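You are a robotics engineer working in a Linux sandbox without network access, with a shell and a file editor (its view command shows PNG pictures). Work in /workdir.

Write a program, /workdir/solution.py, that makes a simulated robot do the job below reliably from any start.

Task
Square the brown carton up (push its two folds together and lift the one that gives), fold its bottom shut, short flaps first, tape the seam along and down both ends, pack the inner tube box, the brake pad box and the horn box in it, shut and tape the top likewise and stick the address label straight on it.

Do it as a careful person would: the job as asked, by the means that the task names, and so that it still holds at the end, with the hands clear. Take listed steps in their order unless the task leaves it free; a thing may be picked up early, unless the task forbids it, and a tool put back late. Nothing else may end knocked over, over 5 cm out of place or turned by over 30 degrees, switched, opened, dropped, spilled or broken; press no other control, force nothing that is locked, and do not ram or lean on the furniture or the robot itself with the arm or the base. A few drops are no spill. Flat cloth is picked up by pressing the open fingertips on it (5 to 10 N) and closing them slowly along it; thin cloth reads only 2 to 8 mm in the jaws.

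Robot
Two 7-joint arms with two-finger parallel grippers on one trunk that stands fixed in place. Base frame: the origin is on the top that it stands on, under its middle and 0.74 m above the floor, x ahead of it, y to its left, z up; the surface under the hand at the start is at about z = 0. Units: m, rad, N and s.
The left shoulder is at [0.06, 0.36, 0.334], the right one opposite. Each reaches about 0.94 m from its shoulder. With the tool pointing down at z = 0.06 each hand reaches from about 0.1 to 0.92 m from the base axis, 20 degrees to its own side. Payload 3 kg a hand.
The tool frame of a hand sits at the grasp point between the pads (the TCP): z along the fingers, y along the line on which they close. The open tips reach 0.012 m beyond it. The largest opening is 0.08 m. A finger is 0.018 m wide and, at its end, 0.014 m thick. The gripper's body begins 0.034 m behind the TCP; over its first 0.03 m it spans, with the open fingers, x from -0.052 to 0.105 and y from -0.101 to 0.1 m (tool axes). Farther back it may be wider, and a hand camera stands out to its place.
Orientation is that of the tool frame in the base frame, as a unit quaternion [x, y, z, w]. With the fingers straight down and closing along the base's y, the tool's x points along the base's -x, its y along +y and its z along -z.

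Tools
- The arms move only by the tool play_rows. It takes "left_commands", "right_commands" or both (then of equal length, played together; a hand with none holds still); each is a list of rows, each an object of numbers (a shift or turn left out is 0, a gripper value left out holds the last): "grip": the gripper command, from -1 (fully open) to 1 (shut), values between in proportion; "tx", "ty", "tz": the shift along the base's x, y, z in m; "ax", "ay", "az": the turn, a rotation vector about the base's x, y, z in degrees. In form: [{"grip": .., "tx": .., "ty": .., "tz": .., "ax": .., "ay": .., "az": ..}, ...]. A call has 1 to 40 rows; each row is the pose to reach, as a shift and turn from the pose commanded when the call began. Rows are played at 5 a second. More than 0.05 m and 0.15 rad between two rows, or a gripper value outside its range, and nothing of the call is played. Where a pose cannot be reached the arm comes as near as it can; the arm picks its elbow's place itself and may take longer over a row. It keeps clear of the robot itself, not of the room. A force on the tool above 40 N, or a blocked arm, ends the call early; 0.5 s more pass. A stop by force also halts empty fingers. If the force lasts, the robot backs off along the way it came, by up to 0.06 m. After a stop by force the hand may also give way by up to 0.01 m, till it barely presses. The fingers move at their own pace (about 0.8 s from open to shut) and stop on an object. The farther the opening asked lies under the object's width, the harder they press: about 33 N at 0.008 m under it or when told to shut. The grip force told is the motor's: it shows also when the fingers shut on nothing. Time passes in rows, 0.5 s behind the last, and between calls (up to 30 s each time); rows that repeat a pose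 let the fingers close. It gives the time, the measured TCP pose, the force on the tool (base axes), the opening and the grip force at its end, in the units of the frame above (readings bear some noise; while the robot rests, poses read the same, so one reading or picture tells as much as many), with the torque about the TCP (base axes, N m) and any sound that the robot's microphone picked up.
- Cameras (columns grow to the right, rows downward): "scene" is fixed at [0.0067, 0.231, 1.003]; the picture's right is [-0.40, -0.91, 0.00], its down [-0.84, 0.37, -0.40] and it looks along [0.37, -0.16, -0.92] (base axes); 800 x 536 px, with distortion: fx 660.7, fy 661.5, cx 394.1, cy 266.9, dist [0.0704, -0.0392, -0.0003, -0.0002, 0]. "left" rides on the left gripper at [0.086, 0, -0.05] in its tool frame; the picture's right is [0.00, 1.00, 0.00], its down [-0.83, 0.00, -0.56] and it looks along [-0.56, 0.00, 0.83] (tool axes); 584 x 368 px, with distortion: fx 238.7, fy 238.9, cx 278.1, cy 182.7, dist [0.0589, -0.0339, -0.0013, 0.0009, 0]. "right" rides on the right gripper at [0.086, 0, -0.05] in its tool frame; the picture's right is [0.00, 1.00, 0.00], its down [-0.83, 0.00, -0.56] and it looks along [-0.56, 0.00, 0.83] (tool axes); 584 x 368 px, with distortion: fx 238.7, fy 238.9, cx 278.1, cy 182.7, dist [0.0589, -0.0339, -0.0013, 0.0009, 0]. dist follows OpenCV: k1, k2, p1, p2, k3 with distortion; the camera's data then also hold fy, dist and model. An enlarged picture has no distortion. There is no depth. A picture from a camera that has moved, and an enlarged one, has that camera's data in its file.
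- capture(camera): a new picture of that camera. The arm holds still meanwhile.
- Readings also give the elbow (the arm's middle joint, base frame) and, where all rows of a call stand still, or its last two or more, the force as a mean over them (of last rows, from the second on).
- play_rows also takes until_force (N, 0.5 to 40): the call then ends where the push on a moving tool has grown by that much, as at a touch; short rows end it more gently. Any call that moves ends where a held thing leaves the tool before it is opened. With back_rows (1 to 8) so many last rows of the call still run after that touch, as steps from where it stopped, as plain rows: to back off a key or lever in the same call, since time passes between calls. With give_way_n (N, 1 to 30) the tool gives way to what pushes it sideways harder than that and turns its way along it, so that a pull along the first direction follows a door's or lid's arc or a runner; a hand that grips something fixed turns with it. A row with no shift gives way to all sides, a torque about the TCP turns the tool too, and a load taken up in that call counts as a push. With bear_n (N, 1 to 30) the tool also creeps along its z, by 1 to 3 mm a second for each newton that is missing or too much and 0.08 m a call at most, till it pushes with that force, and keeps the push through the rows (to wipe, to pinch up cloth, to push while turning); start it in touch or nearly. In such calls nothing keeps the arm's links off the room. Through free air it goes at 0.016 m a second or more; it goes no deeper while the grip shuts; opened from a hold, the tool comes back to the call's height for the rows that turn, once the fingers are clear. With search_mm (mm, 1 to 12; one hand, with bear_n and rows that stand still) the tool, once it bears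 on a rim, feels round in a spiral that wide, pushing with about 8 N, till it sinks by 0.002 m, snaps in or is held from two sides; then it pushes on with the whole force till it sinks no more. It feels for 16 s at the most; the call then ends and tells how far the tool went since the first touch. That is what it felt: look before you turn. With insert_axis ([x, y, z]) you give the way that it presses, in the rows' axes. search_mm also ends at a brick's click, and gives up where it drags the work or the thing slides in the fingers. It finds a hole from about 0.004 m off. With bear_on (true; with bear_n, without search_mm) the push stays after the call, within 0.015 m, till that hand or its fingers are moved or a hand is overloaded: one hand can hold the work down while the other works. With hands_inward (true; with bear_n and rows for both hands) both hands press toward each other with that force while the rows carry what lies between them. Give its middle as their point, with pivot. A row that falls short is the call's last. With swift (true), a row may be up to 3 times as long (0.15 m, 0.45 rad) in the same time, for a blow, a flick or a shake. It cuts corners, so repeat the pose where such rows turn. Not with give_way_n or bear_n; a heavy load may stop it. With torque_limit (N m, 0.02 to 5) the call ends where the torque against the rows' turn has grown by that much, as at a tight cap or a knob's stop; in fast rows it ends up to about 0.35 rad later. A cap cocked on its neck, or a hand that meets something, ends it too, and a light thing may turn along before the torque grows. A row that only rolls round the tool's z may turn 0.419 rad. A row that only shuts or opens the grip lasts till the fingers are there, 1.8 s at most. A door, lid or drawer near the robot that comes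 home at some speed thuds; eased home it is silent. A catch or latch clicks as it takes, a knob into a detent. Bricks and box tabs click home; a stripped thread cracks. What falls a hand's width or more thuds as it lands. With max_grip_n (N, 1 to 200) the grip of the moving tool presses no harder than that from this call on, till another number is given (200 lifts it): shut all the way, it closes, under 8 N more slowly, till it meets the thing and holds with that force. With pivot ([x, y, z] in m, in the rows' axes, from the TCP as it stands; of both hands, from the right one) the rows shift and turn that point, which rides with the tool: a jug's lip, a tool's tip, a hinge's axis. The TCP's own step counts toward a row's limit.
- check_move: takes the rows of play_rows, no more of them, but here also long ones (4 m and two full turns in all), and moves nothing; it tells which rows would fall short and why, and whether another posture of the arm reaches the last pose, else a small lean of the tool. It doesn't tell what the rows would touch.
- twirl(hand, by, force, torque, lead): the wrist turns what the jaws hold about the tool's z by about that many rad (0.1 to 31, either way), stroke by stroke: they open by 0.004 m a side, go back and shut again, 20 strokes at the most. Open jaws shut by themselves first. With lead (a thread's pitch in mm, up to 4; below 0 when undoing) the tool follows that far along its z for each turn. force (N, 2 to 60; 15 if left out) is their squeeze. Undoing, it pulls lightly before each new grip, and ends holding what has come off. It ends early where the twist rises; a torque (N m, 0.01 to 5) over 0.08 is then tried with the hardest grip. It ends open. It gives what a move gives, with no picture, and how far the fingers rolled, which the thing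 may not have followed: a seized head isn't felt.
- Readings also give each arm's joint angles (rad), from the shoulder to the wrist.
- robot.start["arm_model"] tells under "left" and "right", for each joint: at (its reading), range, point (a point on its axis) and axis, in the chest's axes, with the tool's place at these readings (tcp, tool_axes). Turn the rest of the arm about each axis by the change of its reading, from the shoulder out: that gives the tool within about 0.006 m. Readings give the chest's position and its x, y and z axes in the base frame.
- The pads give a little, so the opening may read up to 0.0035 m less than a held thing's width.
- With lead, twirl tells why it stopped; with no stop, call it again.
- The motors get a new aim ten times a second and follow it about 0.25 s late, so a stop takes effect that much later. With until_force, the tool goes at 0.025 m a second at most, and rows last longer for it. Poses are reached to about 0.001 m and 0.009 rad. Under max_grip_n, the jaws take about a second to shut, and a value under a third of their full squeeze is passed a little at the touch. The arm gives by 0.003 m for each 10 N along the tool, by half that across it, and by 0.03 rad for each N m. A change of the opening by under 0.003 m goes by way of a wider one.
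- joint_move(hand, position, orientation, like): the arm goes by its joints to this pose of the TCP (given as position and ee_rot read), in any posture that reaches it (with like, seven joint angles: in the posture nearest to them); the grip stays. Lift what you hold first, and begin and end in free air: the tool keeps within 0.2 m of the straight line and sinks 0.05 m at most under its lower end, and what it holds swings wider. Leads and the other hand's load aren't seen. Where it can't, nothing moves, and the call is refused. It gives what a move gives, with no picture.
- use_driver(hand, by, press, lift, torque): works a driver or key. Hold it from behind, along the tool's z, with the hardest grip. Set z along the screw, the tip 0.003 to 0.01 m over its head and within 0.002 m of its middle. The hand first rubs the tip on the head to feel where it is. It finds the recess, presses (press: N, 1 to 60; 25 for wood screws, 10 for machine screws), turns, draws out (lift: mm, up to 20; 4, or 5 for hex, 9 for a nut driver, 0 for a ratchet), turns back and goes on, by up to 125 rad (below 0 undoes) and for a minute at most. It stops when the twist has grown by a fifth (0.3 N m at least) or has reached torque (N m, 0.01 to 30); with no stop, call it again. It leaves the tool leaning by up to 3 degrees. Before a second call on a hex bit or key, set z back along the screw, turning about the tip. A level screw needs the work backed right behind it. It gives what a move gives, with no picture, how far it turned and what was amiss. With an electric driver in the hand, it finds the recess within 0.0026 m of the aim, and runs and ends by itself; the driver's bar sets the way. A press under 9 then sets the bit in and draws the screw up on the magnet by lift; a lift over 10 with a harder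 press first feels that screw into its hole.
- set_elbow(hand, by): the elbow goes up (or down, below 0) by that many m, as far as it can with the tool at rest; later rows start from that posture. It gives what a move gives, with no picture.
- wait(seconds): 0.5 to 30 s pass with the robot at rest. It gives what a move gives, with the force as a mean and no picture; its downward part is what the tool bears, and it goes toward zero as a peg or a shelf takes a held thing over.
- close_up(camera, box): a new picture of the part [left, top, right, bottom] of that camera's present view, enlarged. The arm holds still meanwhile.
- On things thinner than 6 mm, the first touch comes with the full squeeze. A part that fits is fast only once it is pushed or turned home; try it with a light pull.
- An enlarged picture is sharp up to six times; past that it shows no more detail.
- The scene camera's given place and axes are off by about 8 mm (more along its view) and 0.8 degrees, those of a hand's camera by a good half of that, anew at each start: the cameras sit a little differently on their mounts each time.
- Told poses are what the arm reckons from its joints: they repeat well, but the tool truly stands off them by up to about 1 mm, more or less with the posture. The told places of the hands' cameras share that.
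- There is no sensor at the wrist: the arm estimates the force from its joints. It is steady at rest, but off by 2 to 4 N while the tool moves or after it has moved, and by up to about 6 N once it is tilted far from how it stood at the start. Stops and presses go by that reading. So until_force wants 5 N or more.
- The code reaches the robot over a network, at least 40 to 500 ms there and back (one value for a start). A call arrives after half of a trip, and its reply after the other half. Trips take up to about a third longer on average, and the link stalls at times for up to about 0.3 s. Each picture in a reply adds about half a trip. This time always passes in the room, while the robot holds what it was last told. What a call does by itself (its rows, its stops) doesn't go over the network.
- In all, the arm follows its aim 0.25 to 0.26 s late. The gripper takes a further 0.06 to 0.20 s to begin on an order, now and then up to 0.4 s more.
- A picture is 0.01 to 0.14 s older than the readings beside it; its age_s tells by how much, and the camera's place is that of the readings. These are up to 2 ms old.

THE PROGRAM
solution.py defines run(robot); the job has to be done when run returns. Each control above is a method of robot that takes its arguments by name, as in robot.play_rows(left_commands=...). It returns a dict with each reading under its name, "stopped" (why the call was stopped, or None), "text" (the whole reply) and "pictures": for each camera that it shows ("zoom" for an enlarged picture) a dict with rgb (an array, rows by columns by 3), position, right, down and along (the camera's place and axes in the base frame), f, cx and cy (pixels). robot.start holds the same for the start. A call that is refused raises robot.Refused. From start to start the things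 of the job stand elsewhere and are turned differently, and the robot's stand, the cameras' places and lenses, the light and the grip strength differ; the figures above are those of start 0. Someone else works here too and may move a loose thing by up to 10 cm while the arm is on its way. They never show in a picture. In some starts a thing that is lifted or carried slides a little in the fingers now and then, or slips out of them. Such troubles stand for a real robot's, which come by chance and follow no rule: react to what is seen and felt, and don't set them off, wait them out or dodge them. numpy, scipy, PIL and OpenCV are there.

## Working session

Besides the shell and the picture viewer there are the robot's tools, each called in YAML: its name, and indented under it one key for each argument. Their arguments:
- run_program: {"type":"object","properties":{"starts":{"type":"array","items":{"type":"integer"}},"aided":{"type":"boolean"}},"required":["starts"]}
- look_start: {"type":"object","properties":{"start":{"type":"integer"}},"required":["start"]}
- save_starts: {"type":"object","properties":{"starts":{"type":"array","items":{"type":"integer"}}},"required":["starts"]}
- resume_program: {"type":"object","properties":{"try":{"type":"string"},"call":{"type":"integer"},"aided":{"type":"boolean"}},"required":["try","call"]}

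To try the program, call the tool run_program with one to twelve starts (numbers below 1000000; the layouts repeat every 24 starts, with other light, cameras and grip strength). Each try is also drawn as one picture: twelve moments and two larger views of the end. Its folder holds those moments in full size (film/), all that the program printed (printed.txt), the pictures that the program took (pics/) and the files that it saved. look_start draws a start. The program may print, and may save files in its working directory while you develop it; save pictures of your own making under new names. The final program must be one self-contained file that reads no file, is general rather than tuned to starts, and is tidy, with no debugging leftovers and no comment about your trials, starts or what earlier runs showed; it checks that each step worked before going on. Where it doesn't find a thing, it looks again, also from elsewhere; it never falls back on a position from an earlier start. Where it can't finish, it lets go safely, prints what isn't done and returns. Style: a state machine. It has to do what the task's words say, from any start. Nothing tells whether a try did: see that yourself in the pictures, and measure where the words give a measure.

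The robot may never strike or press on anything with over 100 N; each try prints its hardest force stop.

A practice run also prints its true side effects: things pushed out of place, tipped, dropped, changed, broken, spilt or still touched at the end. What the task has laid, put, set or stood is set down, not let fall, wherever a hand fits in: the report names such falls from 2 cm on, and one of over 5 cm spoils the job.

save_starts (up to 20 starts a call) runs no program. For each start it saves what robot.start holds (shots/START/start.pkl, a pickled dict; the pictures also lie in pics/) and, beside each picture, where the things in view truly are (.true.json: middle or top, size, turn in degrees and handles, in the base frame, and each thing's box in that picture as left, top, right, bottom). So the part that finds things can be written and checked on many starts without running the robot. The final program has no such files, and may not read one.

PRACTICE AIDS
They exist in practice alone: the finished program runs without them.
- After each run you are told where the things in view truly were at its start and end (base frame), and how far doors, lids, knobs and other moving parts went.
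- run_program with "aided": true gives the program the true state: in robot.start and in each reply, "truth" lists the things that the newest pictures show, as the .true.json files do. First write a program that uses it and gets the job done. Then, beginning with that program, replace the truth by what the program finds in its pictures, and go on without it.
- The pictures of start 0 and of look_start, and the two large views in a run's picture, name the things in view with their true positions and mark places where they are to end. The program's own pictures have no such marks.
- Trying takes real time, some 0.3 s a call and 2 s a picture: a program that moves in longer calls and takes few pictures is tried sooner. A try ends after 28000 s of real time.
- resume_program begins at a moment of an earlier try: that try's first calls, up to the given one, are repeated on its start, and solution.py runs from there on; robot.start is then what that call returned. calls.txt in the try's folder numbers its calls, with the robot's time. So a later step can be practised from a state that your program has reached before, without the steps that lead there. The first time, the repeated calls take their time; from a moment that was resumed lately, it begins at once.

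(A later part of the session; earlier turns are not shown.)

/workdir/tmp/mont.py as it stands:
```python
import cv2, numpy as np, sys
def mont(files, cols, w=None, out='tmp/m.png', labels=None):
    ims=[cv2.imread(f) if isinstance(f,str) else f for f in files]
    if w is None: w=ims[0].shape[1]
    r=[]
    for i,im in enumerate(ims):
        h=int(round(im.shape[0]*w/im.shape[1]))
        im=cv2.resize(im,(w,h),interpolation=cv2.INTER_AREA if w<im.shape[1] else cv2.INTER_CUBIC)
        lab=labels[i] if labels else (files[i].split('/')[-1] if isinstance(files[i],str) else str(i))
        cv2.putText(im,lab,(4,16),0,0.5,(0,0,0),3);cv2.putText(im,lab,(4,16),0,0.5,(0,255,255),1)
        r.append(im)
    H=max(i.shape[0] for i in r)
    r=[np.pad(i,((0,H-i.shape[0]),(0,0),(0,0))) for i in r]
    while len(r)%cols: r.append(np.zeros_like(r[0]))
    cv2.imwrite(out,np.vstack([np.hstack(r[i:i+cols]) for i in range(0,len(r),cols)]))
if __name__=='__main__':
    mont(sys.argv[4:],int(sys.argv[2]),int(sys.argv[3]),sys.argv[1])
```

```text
truly, at the end (base frame, m): brown carton middle [0.331, 0.001, 0.052], turned -90.0 degrees; address label middle [0.289, 0.002, 0.105], turned -1.0 degrees; red tape gun middle [0.348, -0.482, 0.029], turned -17.0 degrees
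truly, parts that move: brown carton left top flap turns from 90 (shut) to 0 (open) degrees: 0 at the start, -118.2 to 113.9 on the way, 89.9 at the end; brown carton front top flap turns from 90 (shut) to 0 (open) degrees: 0 at the start, -102.7 to 90.3 on the way, 90.2 at the end; brown carton back top flap turns from 90 (shut) to 0 (open) degrees: 0 at the start, -104.7 to 90.3 on the way, 90.1 at the end; brown carton left wall turns from 90 (shut) to 0 (open) degrees: 2 at the start, 2 to 134.1 on the way, 87.6 at the end; brown carton right top flap turns from 90 (shut) to 0 (open) degrees: -0 at the start, -116.2 to 114.5 on the way, 89.9 at the end; brown carton back wall turns from 90 (shut) to 0 (open) degrees: 178 at the start, 45.9 to 178 on the way, 92.4 at the end; brown carton right wall turns from 90 (shut) to 0 (open) degrees: 2 at the start, 2 to 134.1 on the way, 87.6 at the end; brown carton left bottom flap turns from 90 (shut) to 0 (open) degrees: 0 at the start, 0 to 123.1 on the way, 89.7 at the end
tape: the held thing left the tool
END finish 809 1718.7

start 7: the program ran to its end; ended at 1511 s after 642 calls; force stops 1, the hardest at 40 N; side effects: none; picture: runs/067_start7/film.png
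truly, at the start (base frame, m): brown carton middle [0.301, 0.015, 0.002], turned -71.0 degrees; inner tube box middle [0.198, 0.25, 0.025], turned 152.0 degrees; brown carton inside top [0.259, 0.0, 0.084], turned -71.0 degrees; brake pad box middle [0.255, 0.413, 0.015], turned 88.0 degrees; horn box middle [0.332, 0.244, 0.023], turned 73.0 degrees; address label middle [0.507, 0.202, 0.075], turned -74.0 degrees; carton leaflet middle [0.625, -0.106, 0.133], turned -84.0 degrees; brown carton back top flap middle [0.439, -0.107, 0.011], turned to 0.0 degrees (shut 90.0, open 0.0); label feeder middle [0.532, 0.209, 0.038], turned -74.0 degrees; brown carton front top flap middle [0.388, 0.044, 0.002], turned to 0.0 degrees (shut 90.0, open 0.0); brown carton left top flap middle [0.373, 0.076, 0.008], turned to 0.0 degrees (shut 90.0, open 0.0); brown carton back wall middle [0.353, -0.137, 0.011], turned to 178.0 degrees (shut 90.0, open 0.0)
truly, at the end (base frame, m): brown carton middle [0.181, 0.019, 0.132], turned -88.0 degrees; inner tube box middle [0.42, 0.449, 0.025], turned 90.0 degrees; brown carton inside top [0.262, 0.022, 0.176], turned -88.0 degrees; brake pad box middle [0.295, 0.451, 0.015], turned 0.0 degrees; horn box middle [0.37, 0.326, 0.023], turned 180.0 degrees; address label middle [0.507, 0.202, 0.075], turned -74.0 degrees; brown carton back bottom flap middle [0.304, 0.017, 0.182], turned to 90.3 degrees (shut 90.0, open 0.0); brown carton left bottom flap middle [0.259, 0.095, 0.178], turned to 90.0 degrees (shut 90.0, open 0.0); brown carton front bottom flap middle [0.221, 0.02, 0.182], turned to 90.3 degrees (shut 90.0, open 0.0); brown carton right bottom flap middle [0.266, -0.057, 0.178], turned to 90.0 degrees (shut 90.0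, open 0.0); brown carton back wall middle [0.344, 0.019, 0.132], turned to 91.9 degrees (shut 90.0, open 0.0); brown carton left wall middle [0.259, 0.136, 0.132], turned to 88.1 degrees (shut 90.0, open 0.0); brown carton right wall middle [0.266, -0.098, 0.132], turned to 88.1 degrees (shut 90.0, open 0.0); brown carton back top flap middle [0.343, 0.019, 0.04], turned to 1.3 degrees (shut 90.0, open 0.0); brown carton front top flap middle [0.181, 0.019, 0.04], turned to 0.5 degrees (shut 90.0, open 0.0); brown carton right top flap middle [0.266, -0.098, 0.044], turned to -0.2 degrees (shut 90.0, open 0.0)
truly, parts that move: brown carton back top flap turns from 90 (shut) to 0 (open) degrees: 0 at the start, 0 to 2.5 on the way, 1.3 at the end; brown carton front top flap turns from 90 (shut) to 0 (open) degrees: 0 at the start, 0 to 2 on the way, 0.5 at the end; brown carton left top flap turns from 90 (shut) to 0 (open) degrees: 0 at the start, 0 to 0.2 on the way, 0.2 at the end; brown carton back wall turns from 90 (shut) to 0 (open) degrees: 178 at the start, 45.9 to 178 on the way, 91.9 at the end; brown carton back bottom flap turns from 90 (shut) to 0 (open) degrees: 0 at the start, -103 to 90.3 on the way, 90.3 at the end; brown carton left wall turns from 90 (shut) to 0 (open) degrees: 2 at the start, 2 to 134.1 on the way, 88.1 at the end; brown carton front bottom flap turns from 90 (shut) to 0 (open) degrees: 0 at the start, -103.1 to 90.3 on the way, 90.3 at the end; brown carton left bottom flap turns from 90 (shut) to 0 (open) degrees: 0 at the start, 0 to 123.7 on the way, 90 at the end
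tape: the held thing left the tool
fold_long: it is out of reach
fold_long: the gun is not to be seen
fold_long: it is out of reach
fold_long: it is out of reach
fold_long: it is out of reach
Not done: the step fold_long and those after it.
END tape 642 1509.8

start 8: the program ran to its end; ended at 2248 s after 1057 calls; force stops 1, the hardest at 40 N; side effects: none; picture: runs/067_start8/film.png
truly, at the start (base frame, m): brown carton middle [0.249, 0.019, 0.002], turned -67.0 degrees; inner tube box middle [0.426, 0.428, 0.025], turned -132.0 degrees; brown carton inside top [0.208, 0.001, 0.084], turned -67.0 degrees; brake pad box middle [0.339, 0.255, 0.015], turned 108.0 degrees; horn box middle [0.196, 0.266, 0.023], turned 44.0 degrees; address label middle [0.454, 0.256, 0.075], turned -96.0 degrees; carton leaflet middle [0.631, -0.044, 0.133], turned -89.0 degrees; label feeder middle [0.48, 0.254, 0.038], turned -96.0 degrees; brown carton back top flap middle [0.396, -0.092, 0.011], turned to 0.0 degrees (shut 90.0, open 0.0); brown carton front top flap middle [0.333, 0.055, 0.002], turned to 0.0 degrees (shut 90.0, open 0.0); brown carton left top flap middle [0.315, 0.086, 0.008], turned to 0.0 degrees (shut 90.0, open 0.0); brown carton back wall middle [0.312, -0.128, 0.011], turned to 178.0 degrees (shut 90.0, open 0.0); brown carton left wall middle [0.235, 0.051, 0.008], turned to 2.0 degrees (shut 90.0, open 0.0)
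truly, at the end (base frame, m): brown carton middle [0.33, 0.002, 0.052], turned -90.0 degrees; brake pad box middle [0.251, -0.006, 0.019], turned 180.0 degrees; horn box middle [0.237, -0.065, 0.03], turned -179.0 degrees; address label middle [0.454, 0.256, 0.075], turned -96.0 degrees; brown carton front top flap middle [0.3, 0.002, 0.13], turned to 47.9 degrees (shut 90.0, open 0.0); red tape gun middle [0.382, -0.063, 0.029], turned -96.0 degrees; brown carton right top flap middle [0.247, -0.077, 0.1], turned to 88.3 degrees (shut 90.0, open 0.0); brown carton back top flap middle [0.196, -0.003, 0.131], turned to 47.5 degrees (shut 90.0, open 0.0); brown carton right wall middle [0.248, -0.117, 0.052], turned to 88.4 degrees (shut 90.0, open 0.0); brown carton left top flap middle [0.249, 0.076, 0.1], turned to 88.3 degrees (shut 90.0, open 0.0); carton leaflet middle [0.65, -0.041, 0.133], turned -90.0 degrees; brown carton front bottom flap middle [0.289, 0.002, 0.002], turned to 90.0 degrees (shut 90.0, open 0.0); brown carton right bottom flap middle [0.247, -0.077, 0.005], turned to 89.7 degrees (shut 90.0, open 0.0); brown carton left wall middle [0.248, 0.116, 0.052], turned to 88.4 degrees (shut 90.0, open 0.0); brown carton back wall middle [0.166, -0.003, 0.052], turned to 91.6 degrees (shut 90.0, open 0.0); label feeder middle [0.48, 0.254, 0.038], turned -96.0 degrees
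truly, parts that move: brown carton back top flap turns from 90 (shut) to 0 (open) degrees: 0 at the start, -104.3 to 90.3 on the way, 47.5 at the end; brown carton front top flap turns from 90 (shut) to 0 (open) degrees: 0 at the start, -103.7 to 90.3 on the way, 47.9 at the end; brown carton left top flap turns from 90 (shut) to 0 (open) degrees: 0 at the start, -114.1 to 113.5 on the way, 88.3 at the end; brown carton back wall turns from 90 (shut) to 0 (open) degrees: 178 at the start, 45.9 to 178 on the way, 91.6 at the end; brown carton left wall turns from 90 (shut) to 0 (open) degrees: 2 at the start, 2 to 134.1 on the way, 88.4 at the end; brown carton back bottom flap turns from 90 (shut) to 0 (open) degrees: 0 at the start, -102.8 to 90.3 on the way, 90 at the end; brown carton right wall turns from 90 (shut) to 0 (open) degrees: 2 at the start, 2 to 89.4 on the way, 88.4 at the end; brown carton front bottom flap turns from 90 (shut) to 0 (open) degrees: 0 at the start, -103.1 to 90.3 on the way, 90 at the end
tape: the held thing left the tool
pack: stopped (left hand): the held thing left the tool; the commanded pose is n
fold_long: left hand out of reach, approached as far as the arm can
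fold_long: the long flaps did not close
tape: the held thing left the tool
fold_long: it is out of reach
fold_long: it is out of reach
fold_long: it is out of reach
fold_long: it is out of reach
fold_long: it is out of reach
Not done: the step fold_long and those after it.
END tape 1056 2247.3

start 9: the program ran to its end; ended at 882 s after 430 calls; force stops 0; side effects: none; picture: runs/067_start9/film.png
truly, at the start (base frame, m): brown carton middle [0.274, 0.002, 0.002], turned -95.0 degrees; inner tube box middle [0.166, 0.228, 0.025], turned -87.0 degrees; brown carton inside top [0.23, 0.006, 0.084], turned -95.0 degrees; brake pad box middle [0.299, 0.239, 0.015], turned -68.0 degrees; horn box middle [0.369, 0.428, 0.023], turned 175.0 degrees; address label middle [0.469, 0.287, 0.075], turned -112.0 degrees; carton leaflet middle [0.593, -0.046, 0.133], turned -89.0 degrees; label feeder middle [0.493, 0.277, 0.038], turned -112.0 degrees; brown carton left top flap middle [0.364, 0.03, 0.008], turned to 0.0 degrees (shut 90.0, open 0.0); brown carton front top flap middle [0.365, -0.006, 0.002], turned to 0.0 degrees (shut 90.0, open 0.0); brown carton back top flap middle [0.352, -0.165, 0.011], turned to 0.0 degrees (shut 90.0, open 0.0); brown carton left wall middle [0.277, 0.037, 0.008], turned to 2.0 degrees (shut 90.0, open 0.0)
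truly, at the end (base frame, m): brown carton middle [0.193, 0.004, 0.132], turned -88.0 degrees; inner tube box middle [0.649, -0.401, 0.025], turned 134.0 degrees; brake pad box middle [0.495, 0.451, 0.015], turned -90.0 degrees; horn box middle [0.369, 0.428, 0.023], turned 175.0 degrees; address label middle [0.469, 0.287, 0.075], turned -112.0 degrees; brown carton back bottom flap middle [0.326, 0.004, 0.209], turned to 48.1 degrees (shut 90.0, open 0.0); brown carton back wall middle [0.356, 0.005, 0.132], turned to 92.0 degrees (shut 90.0, open 0.0); brown carton right bottom flap middle [0.278, -0.072, 0.179], turned to 88.6 degrees (shut 90.0, open 0.0); brown carton right wall middle [0.279, -0.112, 0.132], turned to 88.0 degrees (shut 90.0, open 0.0); carton leaflet middle [0.621, -0.042, 0.133], turned -82.0 degrees; red tape gun middle [0.402, -0.129, 0.027], turned -98.0 degrees; brown carton back top flap middle [0.355, 0.005, 0.04], turned to 1.7 degrees (shut 90.0, open 0.0); brown carton front bottom flap middle [0.223, 0.005, 0.209], turned to 48.0 degrees (shut 90.0, open 0.0); brown carton left bottom flap middle [0.271, 0.081, 0.179], turned to 88.6 degrees (shut 90.0, open 0.0); brown carton right top flap middle [0.278, -0.112, 0.044], turned to -0.0 degrees (shut 90.0, open 0.0); brown carton left wall middle [0.271, 0.121, 0.132], turned to 88.0 degrees (shut 90.0, open 0.0)
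truly, parts that move: brown carton left top flap turns from 90 (shut) to 0 (open) degrees: 0 at the start, 0 to 0 on the way, 0 at the end; brown carton front top flap turns from 90 (shut) to 0 (open) degrees: 0 at the start, 0 to 1.6 on the way, 0.2 at the end; brown carton back top flap turns from 90 (shut) to 0 (open) degrees: 0 at the start, 0 to 2.1 on the way, 1.7 at the end; brown carton left wall turns from 90 (shut) to 0 (open) degrees: 2 at the start, 2 to 134.1 on the way, 88 at the end; brown carton back wall turns from 90 (shut) to 0 (open) degrees: 178 at the start, 45.9 to 178 on the way, 92 at the end; brown carton back bottom flap turns from 90 (shut) to 0 (open) degrees: 0 at the start, -103.7 to 90.3 on the way, 48.1 at the end; brown carton front bottom flap turns from 90 (shut) to 0 (open) degrees: 0 at the start, -104 to 90.3 on the way, 48 at the end; brown carton left bottom flap turns from 90 (shut) to 0 (open) degrees: 0 at the start, 0 to 123.6 on the way, 88.6 at the end
tape: the held thing left the tool
fold_long: it is out of reach
fold_long: it is out of reach
fold_long: it is out of reach
fold_long: it is out of reach
fold_long: it is out of reach
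Not done: the step fold_long and those after it.
END tape 430 881.3

start 10: the program ran to its end; ended at 866 s after 396 calls; force stops 0; side effects: none; picture: runs/067_start10/film.png
truly, at the start (base frame, m): brown carton middle [0.275, 0.25, 0.002], turned -75.0 degrees; inner tube box middle [0.397, 0.621, 0.025], turned 35.0 degrees; brown carton inside top [0.232, 0.239, 0.084], turned -75.0 degrees; brake pad box middle [0.128, 0.59, 0.015], turned -128.0 degrees; horn box middle [0.249, 0.434, 0.023], turned -35.0 degrees; address label middle [0.48, 0.462, 0.075], turned -103.0 degrees; carton leaflet middle [0.602, 0.119, 0.133], turned -96.0 degrees; brown carton back top flap middle [0.405, 0.119, 0.011], turned to 0.0 degrees (shut 90.0, open 0.0); brown carton back wall middle [0.317, 0.096, 0.011], turned to 178.0 degrees (shut 90.0, open 0.0); brown carton front top flap middle [0.364, 0.274, 0.002], turned to 0.0 degrees (shut 90.0, open 0.0); red tape gun middle [0.371, -0.185, 0.029], turned 1.0 degrees; brown carton left top flap middle [0.351, 0.307, 0.008], turned to 0.0 degrees (shut 90.0, open 0.0); brown carton right bottom flap middle [0.241, 0.039, 0.005], turned to -0.0 degrees (shut 90.0, open 0.0); brown carton back bottom flap middle [0.228, 0.072, 0.011], turned to 0.0 degrees (shut 90.0, open 0.0); brown carton left wall middle [0.266, 0.284, 0.008], turned to 2.0 degrees (shut 90.0, open 0.0); label feeder middle [0.505, 0.456, 0.038], turned -103.0 degrees
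truly, at the end (base frame, m): brown carton middle [0.19, 0.004, 0.132], turned -89.0 degrees; inner tube box middle [0.397, 0.621, 0.025], turned 35.0 degrees; brake pad box middle [0.128, 0.59, 0.015], turned -128.0 degrees; horn box middle [0.321, 0.445, 0.023], turned 37.0 degrees; address label middle [0.48, 0.462, 0.075], turned -103.0 degrees; red tape gun middle [0.254, 0.361, 0.029], turned -75.0 degrees; brown carton left wall middle [0.27, 0.12, 0.132], turned to 87.9 degrees (shut 90.0, open 0.0); brown carton left bottom flap middle [0.269, 0.079, 0.179], turned to 88.6 degrees (shut 90.0, open 0.0); label feeder middle [0.505, 0.456, 0.038], turned -103.0 degrees; brown carton left top flap middle [0.27, 0.12, 0.044], turned to 0.0 degrees (shut 90.0, open 0.0); brown carton back bottom flap middle [0.323, 0.001, 0.209], turned to 48.5 degrees (shut 90.0, open 0.0); brown carton front bottom flap middle [0.221, 0.004, 0.209], turned to 48.3 degrees (shut 90.0, open 0.0); brown carton back wall middle [0.354, 0.002, 0.132], turned to 92.1 degrees (shut 90.0, open 0.0); carton leaflet middle [0.602, 0.119, 0.133], turned -96.0 degrees; brown carton back top flap middle [0.353, 0.002, 0.04], turned to 1.9 degrees (shut 90.0, open 0.0); brown carton front top flap middle [0.19, 0.004, 0.04], turned to -0.2 degrees (shut 90.0, open 0.0)
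truly, parts that move: brown carton back top flap turns from 90 (shut) to 0 (open) degrees: 0 at the start, 0 to 2.9 on the way, 1.9 at the end; brown carton back wall turns from 90 (shut) to 0 (open) degrees: 178 at the start, 46 to 178 on the way, 92.1 at the end; brown carton front top flap turns from 90 (shut) to 0 (open) degrees: 0 at the start, -0.6 to 1.1 on the way, -0.2 at the end; brown carton left top flap turns from 90 (shut) to 0 (open) degrees: 0 at the start, 0 to 0 on the way, 0 at the end; brown carton right bottom flap turns from 90 (shut) to 0 (open) degrees: -0 at the start, -0 to 122.2 on the way, 88.6 at the end; brown carton back bottom flap turns from 90 (shut) to 0 (open) degrees: 0 at the start, -102.6 to 90.3 on the way, 48.5 at the end; brown carton left wall turns from 90 (shut) to 0 (open) degrees: 2 at the start, 2 to 134 on the way, 87.9 at the end; brown carton right wall turns from 90 (shut) to 0 (open) degrees: 2 at the start, 2 to 89.1 on the way, 87.9 at the end
tape: the held thing left the tool
fold_long: it is out of reach
fold_long: it is out of reach
fold_long: it is out of reach
fold_long: it is out of reach
fold_long: it is out of reach
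Not done: the step fold_long and those after it.
END tape 395 865.7

start 11: the program ran to its end; ended at 2291 s after 1085 calls; force stops 0; side effects: none; picture: runs/067_start11/film.png
truly, at the start (base frame, m): brown carton middle [0.221, 0.217, 0.002], turned -106.0 degrees; inner tube box middle [0.224, 0.443, 0.025], turned -64.0 degrees; brown carton inside top [0.178, 0.229, 0.084], turned -106.0 degrees; brake pad box middle [0.403, 0.58, 0.015], turned -33.0 degrees; horn box middle [0.352, 0.445, 0.023], turned 123.0 degrees; address label middle [0.489, 0.432, 0.075], turned -89.0 degrees; carton leaflet middle [0.585, 0.028, 0.133], turned -101.0 degrees; label feeder middle [0.515, 0.432, 0.038], turned -89.0 degrees; brown carton front top flap middle [0.309, 0.192, 0.002], turned to 0.0 degrees (shut 90.0, open 0.0); brown carton left top flap middle [0.315, 0.227, 0.008], turned to 0.0 degrees (shut 90.0, open 0.0); brown carton back top flap middle [0.266, 0.038, 0.011], turned to 0.0 degrees (shut 90.0, open 0.0); brown carton right top flap middle [0.252, 0.005, 0.005], turned to -0.0 degrees (shut 90.0, open 0.0); brown carton left wall middle [0.231, 0.251, 0.008], turned to 2.0 degrees (shut 90.0, open 0.0); brown carton back wall middle [0.178, 0.063, 0.011], turned to 178.0 degrees (shut 90.0, open 0.0)
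truly, at the end (base frame, m): brown carton middle [0.371, 0.086, 0.052], turned -90.0 degrees; address label middle [0.33, 0.077, 0.105], turned -180.0 degrees; label feeder middle [0.514, 0.433, 0.038], turned -88.0 degrees
truly, parts that move: brown carton front top flap turns from 90 (shut) to 0 (open) degrees: 0 at the start, -102.8 to 90.3 on the way, 90.2 at the end; brown carton left top flap turns from 90 (shut) to 0 (open) degrees: 0 at the start, -121 to 116 on the way, 89.9 at the end; brown carton back top flap turns from 90 (shut) to 0 (open) degrees: 0 at the start, -105.2 to 90.3 on the way, 90.2 at the end; brown carton right top flap turns from 90 (shut) to 0 (open) degrees: -0 at the start, -114 to 115.3 on the way, 89.9 at the end; brown carton left wall turns from 90 (shut) to 0 (open) degrees: 2 at the start, 2 to 134.1 on the way, 87.6 at the end; brown carton back wall turns from 90 (shut) to 0 (open) degrees: 178 at the start, 45.9 to 178 on the way, 92.4 at the end; brown carton right wall turns from 90 (shut) to 0 (open) degrees: 2 at the start, 2 to 134.1 on the way, 87.6 at the end; brown carton right bottom flap turns from 90 (shut) to 0 (open) degrees: -0 at the start, -0 to 123.6 on the way, 89.7 at the end
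square: the right arm finds no way
tape: the held thing left the tool
fold_long: the fingers missed the gun
lay_down: the carton seems to have moved
END finish 1076 2291.0

start 12: the program ran to its end; ended at 909 s after 397 calls; force stops 0; side effects: pc gun is still touched; picture: runs/067_start12/film.png
truly, at the start (base frame, m): brown carton middle [0.371, 0.019, 0.002], turned -94.0 degrees; inner tube box middle [0.284, 0.276, 0.025], turned 4.0 degrees; brown carton inside top [0.327, 0.022, 0.084], turned -94.0 degrees; brake pad box middle [0.227, 0.378, 0.015], turned -121.0 degrees; horn box middle [0.392, 0.42, 0.023], turned -157.0 degrees; address label middle [0.499, 0.243, 0.075], turned -87.0 degrees; carton leaflet middle [0.634, -0.075, 0.133], turned -89.0 degrees; brown carton front top flap middle [0.462, 0.014, 0.002], turned to 0.0 degrees (shut 90.0, open 0.0); brown carton left top flap middle [0.461, 0.049, 0.008], turned to 0.0 degrees (shut 90.0, open 0.0); brown carton back top flap middle [0.452, -0.146, 0.011], turned to 0.0 degrees (shut 90.0, open 0.0); brown carton left wall middle [0.373, 0.054, 0.008], turned to 2.0 degrees (shut 90.0, open 0.0); brown carton back wall middle [0.361, -0.14, 0.011], turned to 178.0 degrees (shut 90.0, open 0.0); label feeder middle [0.525, 0.244, 0.038], turned -87.0 degrees; brown carton left bottom flap middle [0.286, 0.06, 0.008], turned to 0.0 degrees (shut 90.0, open 0.0); brown carton front bottom flap middle [0.28, 0.025, 0.002], turned to 0.0 degrees (shut 90.0, open 0.0); brown carton back bottom flap middle [0.27, -0.134, 0.011], turned to 0.0 degrees (shut 90.0, open 0.0)
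truly, at the end (base frame, m): brown carton middle [0.192, 0.037, 0.132], turned -89.0 degrees; inner tube box middle [0.521, 0.42, 0.025], turned 90.0 degrees; brown carton inside top [0.274, 0.039, 0.176], turned -89.0 degrees; brake pad box middle [0.267, 0.5, 0.015], turned -180.0 degrees; horn box middle [0.392, 0.42, 0.023], turned -157.0 degrees; address label middle [0.499, 0.243, 0.075], turned -87.0 degrees; red tape gun middle [0.52, 0.567, 0.502], turned 0.0 degrees; brown carton back bottom flap middle [0.315, 0.034, 0.182], turned to 90.2 degrees (shut 90.0, open 0.0); brown carton left bottom flap middle [0.271, 0.112, 0.178], turned to 90.0 degrees (shut 90.0, open 0.0); brown carton front bottom flap middle [0.233, 0.038, 0.182], turned to 90.3 degrees (shut 90.0, open 0.0); brown carton right bottom flap middle [0.277, -0.04, 0.178], turned to 90.0 degrees (shut 90.0, open 0.0); brown carton back wall middle [0.356, 0.035, 0.132], turned to 92.3 degrees (shut 90.0, open 0.0); brown carton left wall middle [0.272, 0.153, 0.132], turned to 87.7 degrees (shut 90.0, open 0.0); brown carton right wall middle [0.276, -0.081, 0.132], turned to 87.7 degrees (shut 90.0, open 0.0); brown carton back top flap middle [0.355, 0.035, 0.04], turned to 1.1 degrees (shut 90.0, open 0.0); brown carton right top flap middle [0.276, -0.081, 0.044], turned to -0.2 degrees (shut 90.0, open 0.0)
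truly, parts that move: brown carton front top flap turns from 90 (shut) to 0 (open) degrees: 0 at the start, -1.6 to 1.7 on the way, 0.2 at the end; brown carton left top flap turns from 90 (shut) to 0 (open) degrees: 0 at the start, 0 to 0.1 on the way, 0.1 at the end; brown carton back top flap turns from 90 (shut) to 0 (open) degrees: 0 at the start, 0 to 3.5 on the way, 1.1 at the end; brown carton left wall turns from 90 (shut) to 0 (open) degrees: 2 at the start, 2 to 133.8 on the way, 87.7 at the end; brown carton back wall turns from 90 (shut) to 0 (open) degrees: 178 at the start, 46.2 to 178 on the way, 92.3 at the end; brown carton left bottom flap turns from 90 (shut) to 0 (open) degrees: 0 at the start, 0 to 122.1 on the way, 90 at the end; brown carton front bottom flap turns from 90 (shut) to 0 (open) degrees: 0 at the start, -103.4 to 90.3 on the way, 90.3 at the end; brown carton back bottom flap turns from 90 (shut) to 0 (open) degrees: 0 at the start, -103.3 to 90.3 on the way, 90.2 at the end
tape: the held thing left the tool
fold_long: there is no free place for the gun
fold_long: there is no free place for the gun
fold_long: there is no free place for the gun
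fold_long: there is no free place for the gun
fold_long: there is no free place for the gun
Not done: the step fold_long and those after it.
END fold_long 396 909.0

start 13: the program ran to its end; ended at 2261 s after 1041 calls; force stops 0; side effects: none; picture: runs/067_start13/film.png
truly, at the start (base frame, m): brown carton middle [0.288, 0.052, 0.002], turned -99.0 degrees; inner tube box middle [0.258, 0.231, 0.025], turned -3.0 degrees; brown carton inside top [0.244, 0.059, 0.084], turned -99.0 degrees; brake pad box middle [0.284, 0.351, 0.015], turned -73.0 degrees; horn box middle [0.372, 0.224, 0.023], turned -179.0 degrees; address label middle [0.475, 0.26, 0.075], turned -75.0 degrees; carton leaflet middle [0.632, -0.068, 0.133], turned -90.0 degrees; brown carton front top flap middle [0.379, 0.037, 0.002], turned to 0.0 degrees (shut 90.0, open 0.0); brown carton left top flap middle [0.38, 0.072, 0.008], turned to 0.0 degrees (shut 90.0, open 0.0); brown carton back top flap middle [0.353, -0.121, 0.011], turned to 0.0 degrees (shut 90.0, open 0.0); brown carton left wall middle [0.294, 0.086, 0.008], turned to 2.0 degrees (shut 90.0, open 0.0); label feeder middle [0.5, 0.267, 0.038], turned -75.0 degrees; brown carton back wall middle [0.263, -0.106, 0.011], turned to 178.0 degrees (shut 90.0, open 0.0); brown carton left bottom flap middle [0.208, 0.1, 0.008], turned to 0.0 degrees (shut 90.0, open 0.0); brown carton front bottom flap middle [0.198, 0.066, 0.002], turned to 0.0 degrees (shut 90.0, open 0.0); brown carton back bottom flap middle [0.173, -0.092, 0.011], turned to 0.0 degrees (shut 90.0, open 0.0)
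truly, at the end (base frame, m): brown carton middle [0.355, 0.017, 0.052], turned -88.0 degrees; address label middle [0.475, 0.26, 0.075], turned -75.0 degrees; brown carton right top flap middle [0.275, -0.066, 0.099], turned to 90.0 degrees (shut 90.0, open 0.0); brown carton right wall middle [0.278, -0.106, 0.052], turned to 87.6 degrees (shut 90.0, open 0.0); brown carton back top flap middle [0.232, 0.006, 0.103], turned to 90.3 degrees (shut 90.0, open 0.0); red tape gun middle [0.304, -0.157, 0.027], turned 4.0 degrees; brown carton front top flap middle [0.314, 0.016, 0.103], turned to 90.3 degrees (shut 90.0, open 0.0); brown carton back wall middle [0.192, 0.004, 0.052], turned to 92.4 degrees (shut 90.0, open 0.0); brown carton left top flap middle [0.272, 0.087, 0.099], turned to 90.0 degrees (shut 90.0, open 0.0); brown carton left wall middle [0.268, 0.127, 0.052], turned to 87.6 degrees (shut 90.0, open 0.0); carton leaflet middle [0.632, -0.068, 0.133], turned -90.0 degrees
truly, parts that move: brown carton front top flap turns from 90 (shut) to 0 (open) degrees: 0 at the start, -102.8 to 90.3 on the way, 90.3 at the end; brown carton left top flap turns from 90 (shut) to 0 (open) degrees: 0 at the start, -116 to 114.8 on the way, 90 at the end; brown carton back top flap turns from 90 (shut) to 0 (open) degrees: 0 at the start, -104.4 to 90.3 on the way, 90.3 at the end; brown carton left wall turns from 90 (shut) to 0 (open) degrees: 2 at the start, 2 to 134 on the way, 87.6 at the end; brown carton back wall turns from 90 (shut) to 0 (open) degrees: 178 at the start, 46 to 178 on the way, 92.4 at the end; brown carton left bottom flap turns from 90 (shut) to 0 (open) degrees: 0 at the start, 0 to 122.5 on the way, 89.7 at the end; brown carton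 front bottom flap turns from 90 (shut) to 0 (open) degrees: 0 at the start, -103.2 to 90.3 on the way, 90 at the end; brown carton back bottom flap turns from 90 (shut) to 0 (open) degrees: 0 at the start, -102.5 to 90.4 on the way, 90 at the end
make_room: the fingers missed the brake pad box
fold_long: the long flaps did not close
tape: the held thing left the tool
tape: the held thing left the tool
fold_long: it is out of reach
fold_long: it is out of reach
fold_long: it is out of reach
fold_long: it is out of reach
fold_long: it is out of reach
Not done: the step fold_long and those after it.
END tape 1040 2260.5

start 14: the program ran to its end; ended at 2009 s after 1020 calls; force stops 0; side effects: none; picture: runs/067_start14/film.png
truly, at the start (base frame, m): brown carton middle [0.301, 0.175, 0.002], turned -64.0 degrees; inner tube box middle [0.29, 0.394, 0.025], turned -109.0 degrees; brown carton inside top [0.261, 0.155, 0.084], turned -64.0 degrees; brake pad box middle [0.188, 0.526, 0.015], turned -124.0 degrees; horn box middle [0.375, 0.531, 0.023], turned -36.0 degrees; address label middle [0.504, 0.353, 0.075], turned -89.0 degrees; carton leaflet middle [0.634, 0.029, 0.133], turned -91.0 degrees; label feeder middle [0.53, 0.353, 0.038], turned -89.0 degrees; brown carton back top flap middle [0.453, 0.072, 0.011], turned to 0.0 degrees (shut 90.0, open 0.0); brown carton back wall middle [0.371, 0.031, 0.011], turned to 178.0 degrees (shut 90.0, open 0.0); brown carton left top flap middle [0.364, 0.245, 0.008], turned to 0.0 degrees (shut 90.0, open 0.0); brown carton front top flap middle [0.383, 0.215, 0.002], turned to 0.0 degrees (shut 90.0, open 0.0); brown carton back bottom flap middle [0.29, -0.009, 0.011], turned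 to 0.0 degrees (shut 90.0, open 0.0)
truly, at the end (base frame, m): brown carton middle [0.331, 0.001, 0.052], turned -90.0 degrees; address label middle [0.289, 0.002, 0.105], turned 0.0 degrees; label feeder middle [0.53, 0.353, 0.038], turned -89.0 degrees
truly, parts that move: brown carton back top flap turns from 90 (shut) to 0 (open) degrees: 0 at the start, -104.5 to 90.3 on the way, 90.2 at the end; brown carton back wall turns from 90 (shut) to 0 (open) degrees: 178 at the start, 45.8 to 178 on the way, 92.3 at the end; brown carton left top flap turns from 90 (shut) to 0 (open) degrees: 0 at the start, -116.5 to 114.6 on the way, 89.9 at the end; brown carton front top flap turns from 90 (shut) to 0 (open) degrees: 0 at the start, -103.3 to 90.3 on the way, 90.2 at the end; brown carton back bottom flap turns from 90 (shut) to 0 (open) degrees: 0 at the start, -102.9 to 90.3 on the way, 90 at the end; brown carton right wall turns from 90 (shut) to 0 (open) degrees: 2 at the start, 2 to 89.1 on the way, 87.7 at the end; brown carton right bottom flap turns from 90 (shut) to 0 (open) degrees: -0 at the start, -0 to 123 on the way, 89.7 at the end; brown carton right top flap turns from 90 (shut) to 0 (open) degrees: -0 at the start, -117.7 to 114.6 on the way, 89.9 at the end
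tape: the held thing left the tool
tape: the held thing left the tool
tape: stopped in row 2 (right hand): the held thing left the tool; the commanded
END finish 1019 2008.8
```

```bash
cd /workdir; for s in 0 1 2 4 7 8 9 10 11 12 13 14; do echo "== $s"; grep -A4 DROP runs/067_start$s/log.txt | sed 's/.*DROP/DROP/' | cut -c1-330 | grep -v '^tape: the held' | grep -v '^--' | head -7; done
```

```text
== 0
DROP back at[ 31. -26.  38.]
fold_long: stopped (right hand): the force on the tool passed its limit at 40 N (the readings are from after the stop); the commanded pose is now the measured one
 (270,6,3 a88 m0.00) err(0.2,0.4,0.9,-0.2 a0) fl[90 90 90 90]/[90 90 90 90] (270,6,3 a88 m0.00) err(0.2,0.6,0.9,-0.1 a0) fl[90 90 90 90]/[90 90 90 90] put[ 31. -36.]
320 fold_long: [#0 25] [#0 14 |l pole 16@2/19] (269,5,3 a88 m0.00) err(0.3,-0.6,1.1,-0.3 a1) fl[90 90 90 90]/[90 90 90 90]
DROP back at[ 36. -24.  33.]
 (220,10,-11 a87 m0.00) err(0.9,0.1,0.7,-0.0 a-0) fl[90 90 90 90]/[90 90 90 90] gun err(-0.9,0.1,0) m0.73 true[ 335. -115.   27.] y75.0 t176 est r180/-3 [#0 9 |r joints 10@0/9 at gun handle 3] r-gun w22.0 put[ 37. -25.] gun err(1.2,-1.2,-0) m0.83 true[ 320. -243.   77.] y176.0 t90 est r-90/25 [#1 12 |l self 29@0/9] l-gun w33.8 p
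856 fold_long: gun err(-2.3,0.3,-0) m0.86 [#0 18] r-gun w21.8 hw20.8(x2.3 z-0.0 a0.1) hw20.6(x1.9 z0.3 a0.4) put[ 31. -36.]
== 1
DROP out at[40. -0. 40.]
fold_long: it is out of reach
fold_long: it is out of reach
fold_long: it is out of reach
== 2
DROP out at[ 45. -18.  36.]
fold_long: stopped in row 13 (right hand): the held thing left the tool; the commanded pose is now the measured one
 (272,4,1 a89 m0.84) err(0.5,-0.2,0.8,0.0 a-0) fl[77 49 83 48]/[88 48 88 48] gun err(-31.1,33.5,0) m0.53 true[ 333. -170.   29.] y-176.0 t0 est r180/1 [#0 9 |r self 26@3/9 at gun handle 3] r-gun w22.0 (272,4,0 a88 m0.83) err(0.4,-0.7,0.9,-0.0 a-0) fl[77 49 82 48]/[88 48 88 48] gun err(-0.6,-0.0,-0) m0.86 true[ 379. -153.   29.] 
313 fold_long: gun err(-1.6,-0.3,-0) m0.89 [#0 12 |r self 12@0/9] r-gun w22.0 hw20.6(x1.1 z-0.2 a-0.1)
DROP out at[36. 22. 34.]
fold_long: the gun is not to be seen
fold_long: the gun is not to be seen
== 4
DROP back at[ 36. -37.  20.]
 (281,0,-2 a87 m0.00) err(1.6,-1.1,0.7,-0.3 a-0) fl[90 90 90 90]/[90 90 90 90] gun err(-0.7,-2.6,0) m0.70 true[ 379. -358.   29.] y-17.0 t0 est r0/0
623 fold_long: [#3 6 apart 215 arms 154 |l joints 7@8/9 |r joints 6@8/9] (251,-1,-0 a87 m0.00) err(1.6,-1.3,0.7,-0.2 a-0) fl[90 90 90 90]/[90 90 90 90] [#0 25] [#0 5 |l pole 5@2/19] (251,-4,0 a87 m0.00) err(1.8,-4.5,0.7,-0.1 a-0) fl[90 90 90 90]/[90 90 90 90]
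674 tape: gun err(-0.5,-4.3,-0) m0.57 [#0 18] r-gun w21.8 hw21.9(x2.2 z0.6 a-0.1) hw21.9(x2.6 z0.2 a-0.2) [#0 25] hw21.6(x0.5 z1.4 a0.2) [#1 25] put[ 31. -49.]
== 7
DROP back at[ 32. -23.  40.]
fold_long: it is out of reach
fold_long: the gun is not to be seen
fold_long: it is out of reach
== 8
DROP out at[ 50. -19.  48.]
 (267,5,1 a89 m0.85) err(-0.9,1.3,0.8,0.3 a0) fl[90 49 88 89]/[88 48 88 48] put[ 31. -38.]
284 fold_long: [#0 25] [#0 25] (267,4,1 a89 m0.00) err(-0.4,-0.1,1.1,-0.2 a0) fl[90 90 90 90]/[90 90 90 90]
311 tape: gun err(-2.0,0.6,-0) m0.76 [#0 18] r-gun w22.0 hw20.7(x1.9 z-0.1 a-0.1) hw20.5(x1.8 z-0.2 a-0.2) [#0 25] hw20.8(x2.7 z-0.6 a-0.2) [#1 25] put[ 31. -38.]
DROP out at[49. -4. 34.]
fold_long: it is out of reach
fold_long: it is out of reach
== 9
DROP out at[ 41. -19.  34.]
fold_long: it is out of reach
fold_long: it is out of reach
fold_long: it is out of reach
== 10
DROP out at[31. 16. 47.]
fold_long: it is out of reach
fold_long: it is out of reach
fold_long: it is out of reach
== 11
DROP back at[ 28. -25.  37.]
fold_long: the fingers missed the gun
 (276,39,6 a87 m0.00) err(-0.2,-0.5,0.9,0.0 a-0) fl[90 90 90 90]/[90 90 90 90] gun err(52.0,-28.7,1) m0.48 true[ 285. -192.   84.] y-84.0 t90 est r-90/32 [#1 12 |l other arm 35@0/9] l-gun (298,44,15 a88 m0.00) err(-0.6,0.2,0.8,-0.1 a0) fl[90 90 90 90]/[90 90 90 90] gun err(2.7,-1.5,0) m0.80 true[ 313. -189.   84.] y-83.0 t90 est
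414 fold_long: gun err(-2.1,0.5,-0) m0.84 [#0 18] r-gun w22.0 hw19.5(x1.8 z0.1 a-0.1) hw19.5(x2.1 z-0.3 a0.1) put[ 33. -33.]
== 12
DROP back at[ 30. -23.  41.]
 (277,35,1 a87 m0.00) err(2.7,-0.7,0.8,0.3 a-1) fl[90 90 90 90]/[90 90 90 90] gun err(4.7,-3.3,-1) m0.79 true[ 283. -220.   77.] y-79.0 t90 est r-90/25 [#1 12 |l other arm 40@0/9] l-gun w34.4 put[ 31. -27.] gun err(-2.8,-0.5,-1) m0.85 true[ 269. -232.   29.] y144.0 t0 est r0/0
332 fold_long: gun err(-2.2,0.1,-1) m0.88 [#0 12 |l carton 12@2/9] l-gun w22.0 hw20.6(x1.2 z-0.3 a-0.1) hw20.5(x2.5 z-0.7 a0.0)
fold_long: there is no free place for the gun
== 13
DROP back at[ 30. -27.  40.]
 (266,4,3 a88 m0.00) err(0.7,-0.1,0.8,0.1 a-0) fl[90 90 90 90]/[90 90 91 90] gun err(-0.1,-0.3,-1) m0.74 true[ 315. -230.   87.] y-88.0 t90 est r-90/49 [#1 12 |l other arm 29@1/9] l-gun w34.0 put[ 38. -32.] gun err(-1.8,-1.1,1) m0.86 true[ 329. -292.   29.] y141.0 t0 est r0/0
439 fold_long: gun err(-1.9,0.2,1) m0.86 [#0 8 |r joints 8@0/9] r-gun w22.0 hw20.6(x1.3 z-0.1 a-0.2) hw20.5(x1.9 z0.1 a-0.2) put[ 31. -38.]
468 fold_long: [#0 25] [#0 13 |l pole 15@2/19] (266,4,3 a88 m0.00) err(0.3,-0.1,1.0,-0.1 a0) fl[90 90 90 90]/[90 90 90 90]
DROP back at[ 35. -30.  30.]
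fold_long: it is out of reach
fold_long: it is out of reach
== 14
DROP out at[ 44. -33.  24.]
 (275,5,1 a88 m0.85) err(0.5,0.5,0.8,0.0 a0) fl[79 50 84 48]/[89 48 89 48] gun err(-2.6,0.1,-0) m0.83 true[ 512. -341.   29.] y11.0 t0 est r0/0
246 fold_long: [#0 25] [#0 25] (274,4,1 a88 m0.00) err(0.1,-0.0,1.1,-0.2 a0) fl[90 90 90 90]/[90 90 90 90]
271 tape: gun err(-2.2,-0.1,-0) m0.89 [#0 18] r-gun w21.8 hw20.8(x2.5 z0.1 a0.0) hw20.7(x2.5 z0.4 a0.3) [#0 25] hw20.6(x2.8 z0.9 a-0.3) [#1 25] put[ 34. -35.]
DROP out at[ 39. -33.  20.]
 (252,1,1 a88 m0.85) err(0.4,0.3,0.7,-0.0 a0) fl[90 91 91 50]/[89 48 89 48] gun err(-2.5,0.4,-0) m0.89 true[ 438. -288.   29.] y59.0 t0 est r0/0
661 fold_long: gun err(-2.5,0.7,0) m0.89 [#0 18] r-gun w21.8 hw20.8(x2.3 z0.1 a-0.1) hw20.6(x2.8 z0.1 a-0.1) put[ 34. -35.]
```

```bash
cd /workdir; ls runs/067_start7/film | tail -3; grep -A12 DROP runs/067_start7/log.txt | cut -c1-400 | tail -9;  python3 tmp/mont.py tmp/m.png 3 560 $(for s in 1 7 8 10 13 2; do ls runs/067_start$s/film/*.png | tail -1; done)
```

```text
09_1136s.png
10_1333s.png
11_1511s.png
257 tape: gun err(-1.9,0.2,1) m0.87 [#0 18] r-gun w22.0 hw20.2(x1.5 z-0.1 a-0.2) hw20.3(x1.2 z-0.1 a-0.5) [#0 25] hw20.3(x1.5 z0.0 a0.0) [#1 25] DROP back at[ 32. -23.  40.]
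tape: the held thing left the tool
fold_long: it is out of reach
fold_long: the gun is not to be seen
fold_long: it is out of reach
fold_long: it is out of reach
fold_long: it is out of reach
Not done: the step fold_long and those after it.
 (262,19,2 a89 m0.00) err(-0.1,0.0,0.8,-0.3 a0) fl[90 90 90 90]/[90 90 90 90] gun err(1.0,-3.8,0) m0.52 true[ 246. -190.   49.] y-41.0 t90 est r-90/-23 [#5 -161 |l carton -15@2/9 at carton -54] (262,19,1 a89 m0.00) err(-0.4,-0.4,0.8,-0.4 a1) fl[90 90 90 90]/[90 90 90 90] true[ 246. -190.   49.] y-41.0 t90 est r-90/-23 (262,19,1 a89 m0.00) err(-0.0,-0.0,0.8,-0.4 a0) fl[90 90 90 90]/[90 90 90 90] gu
```

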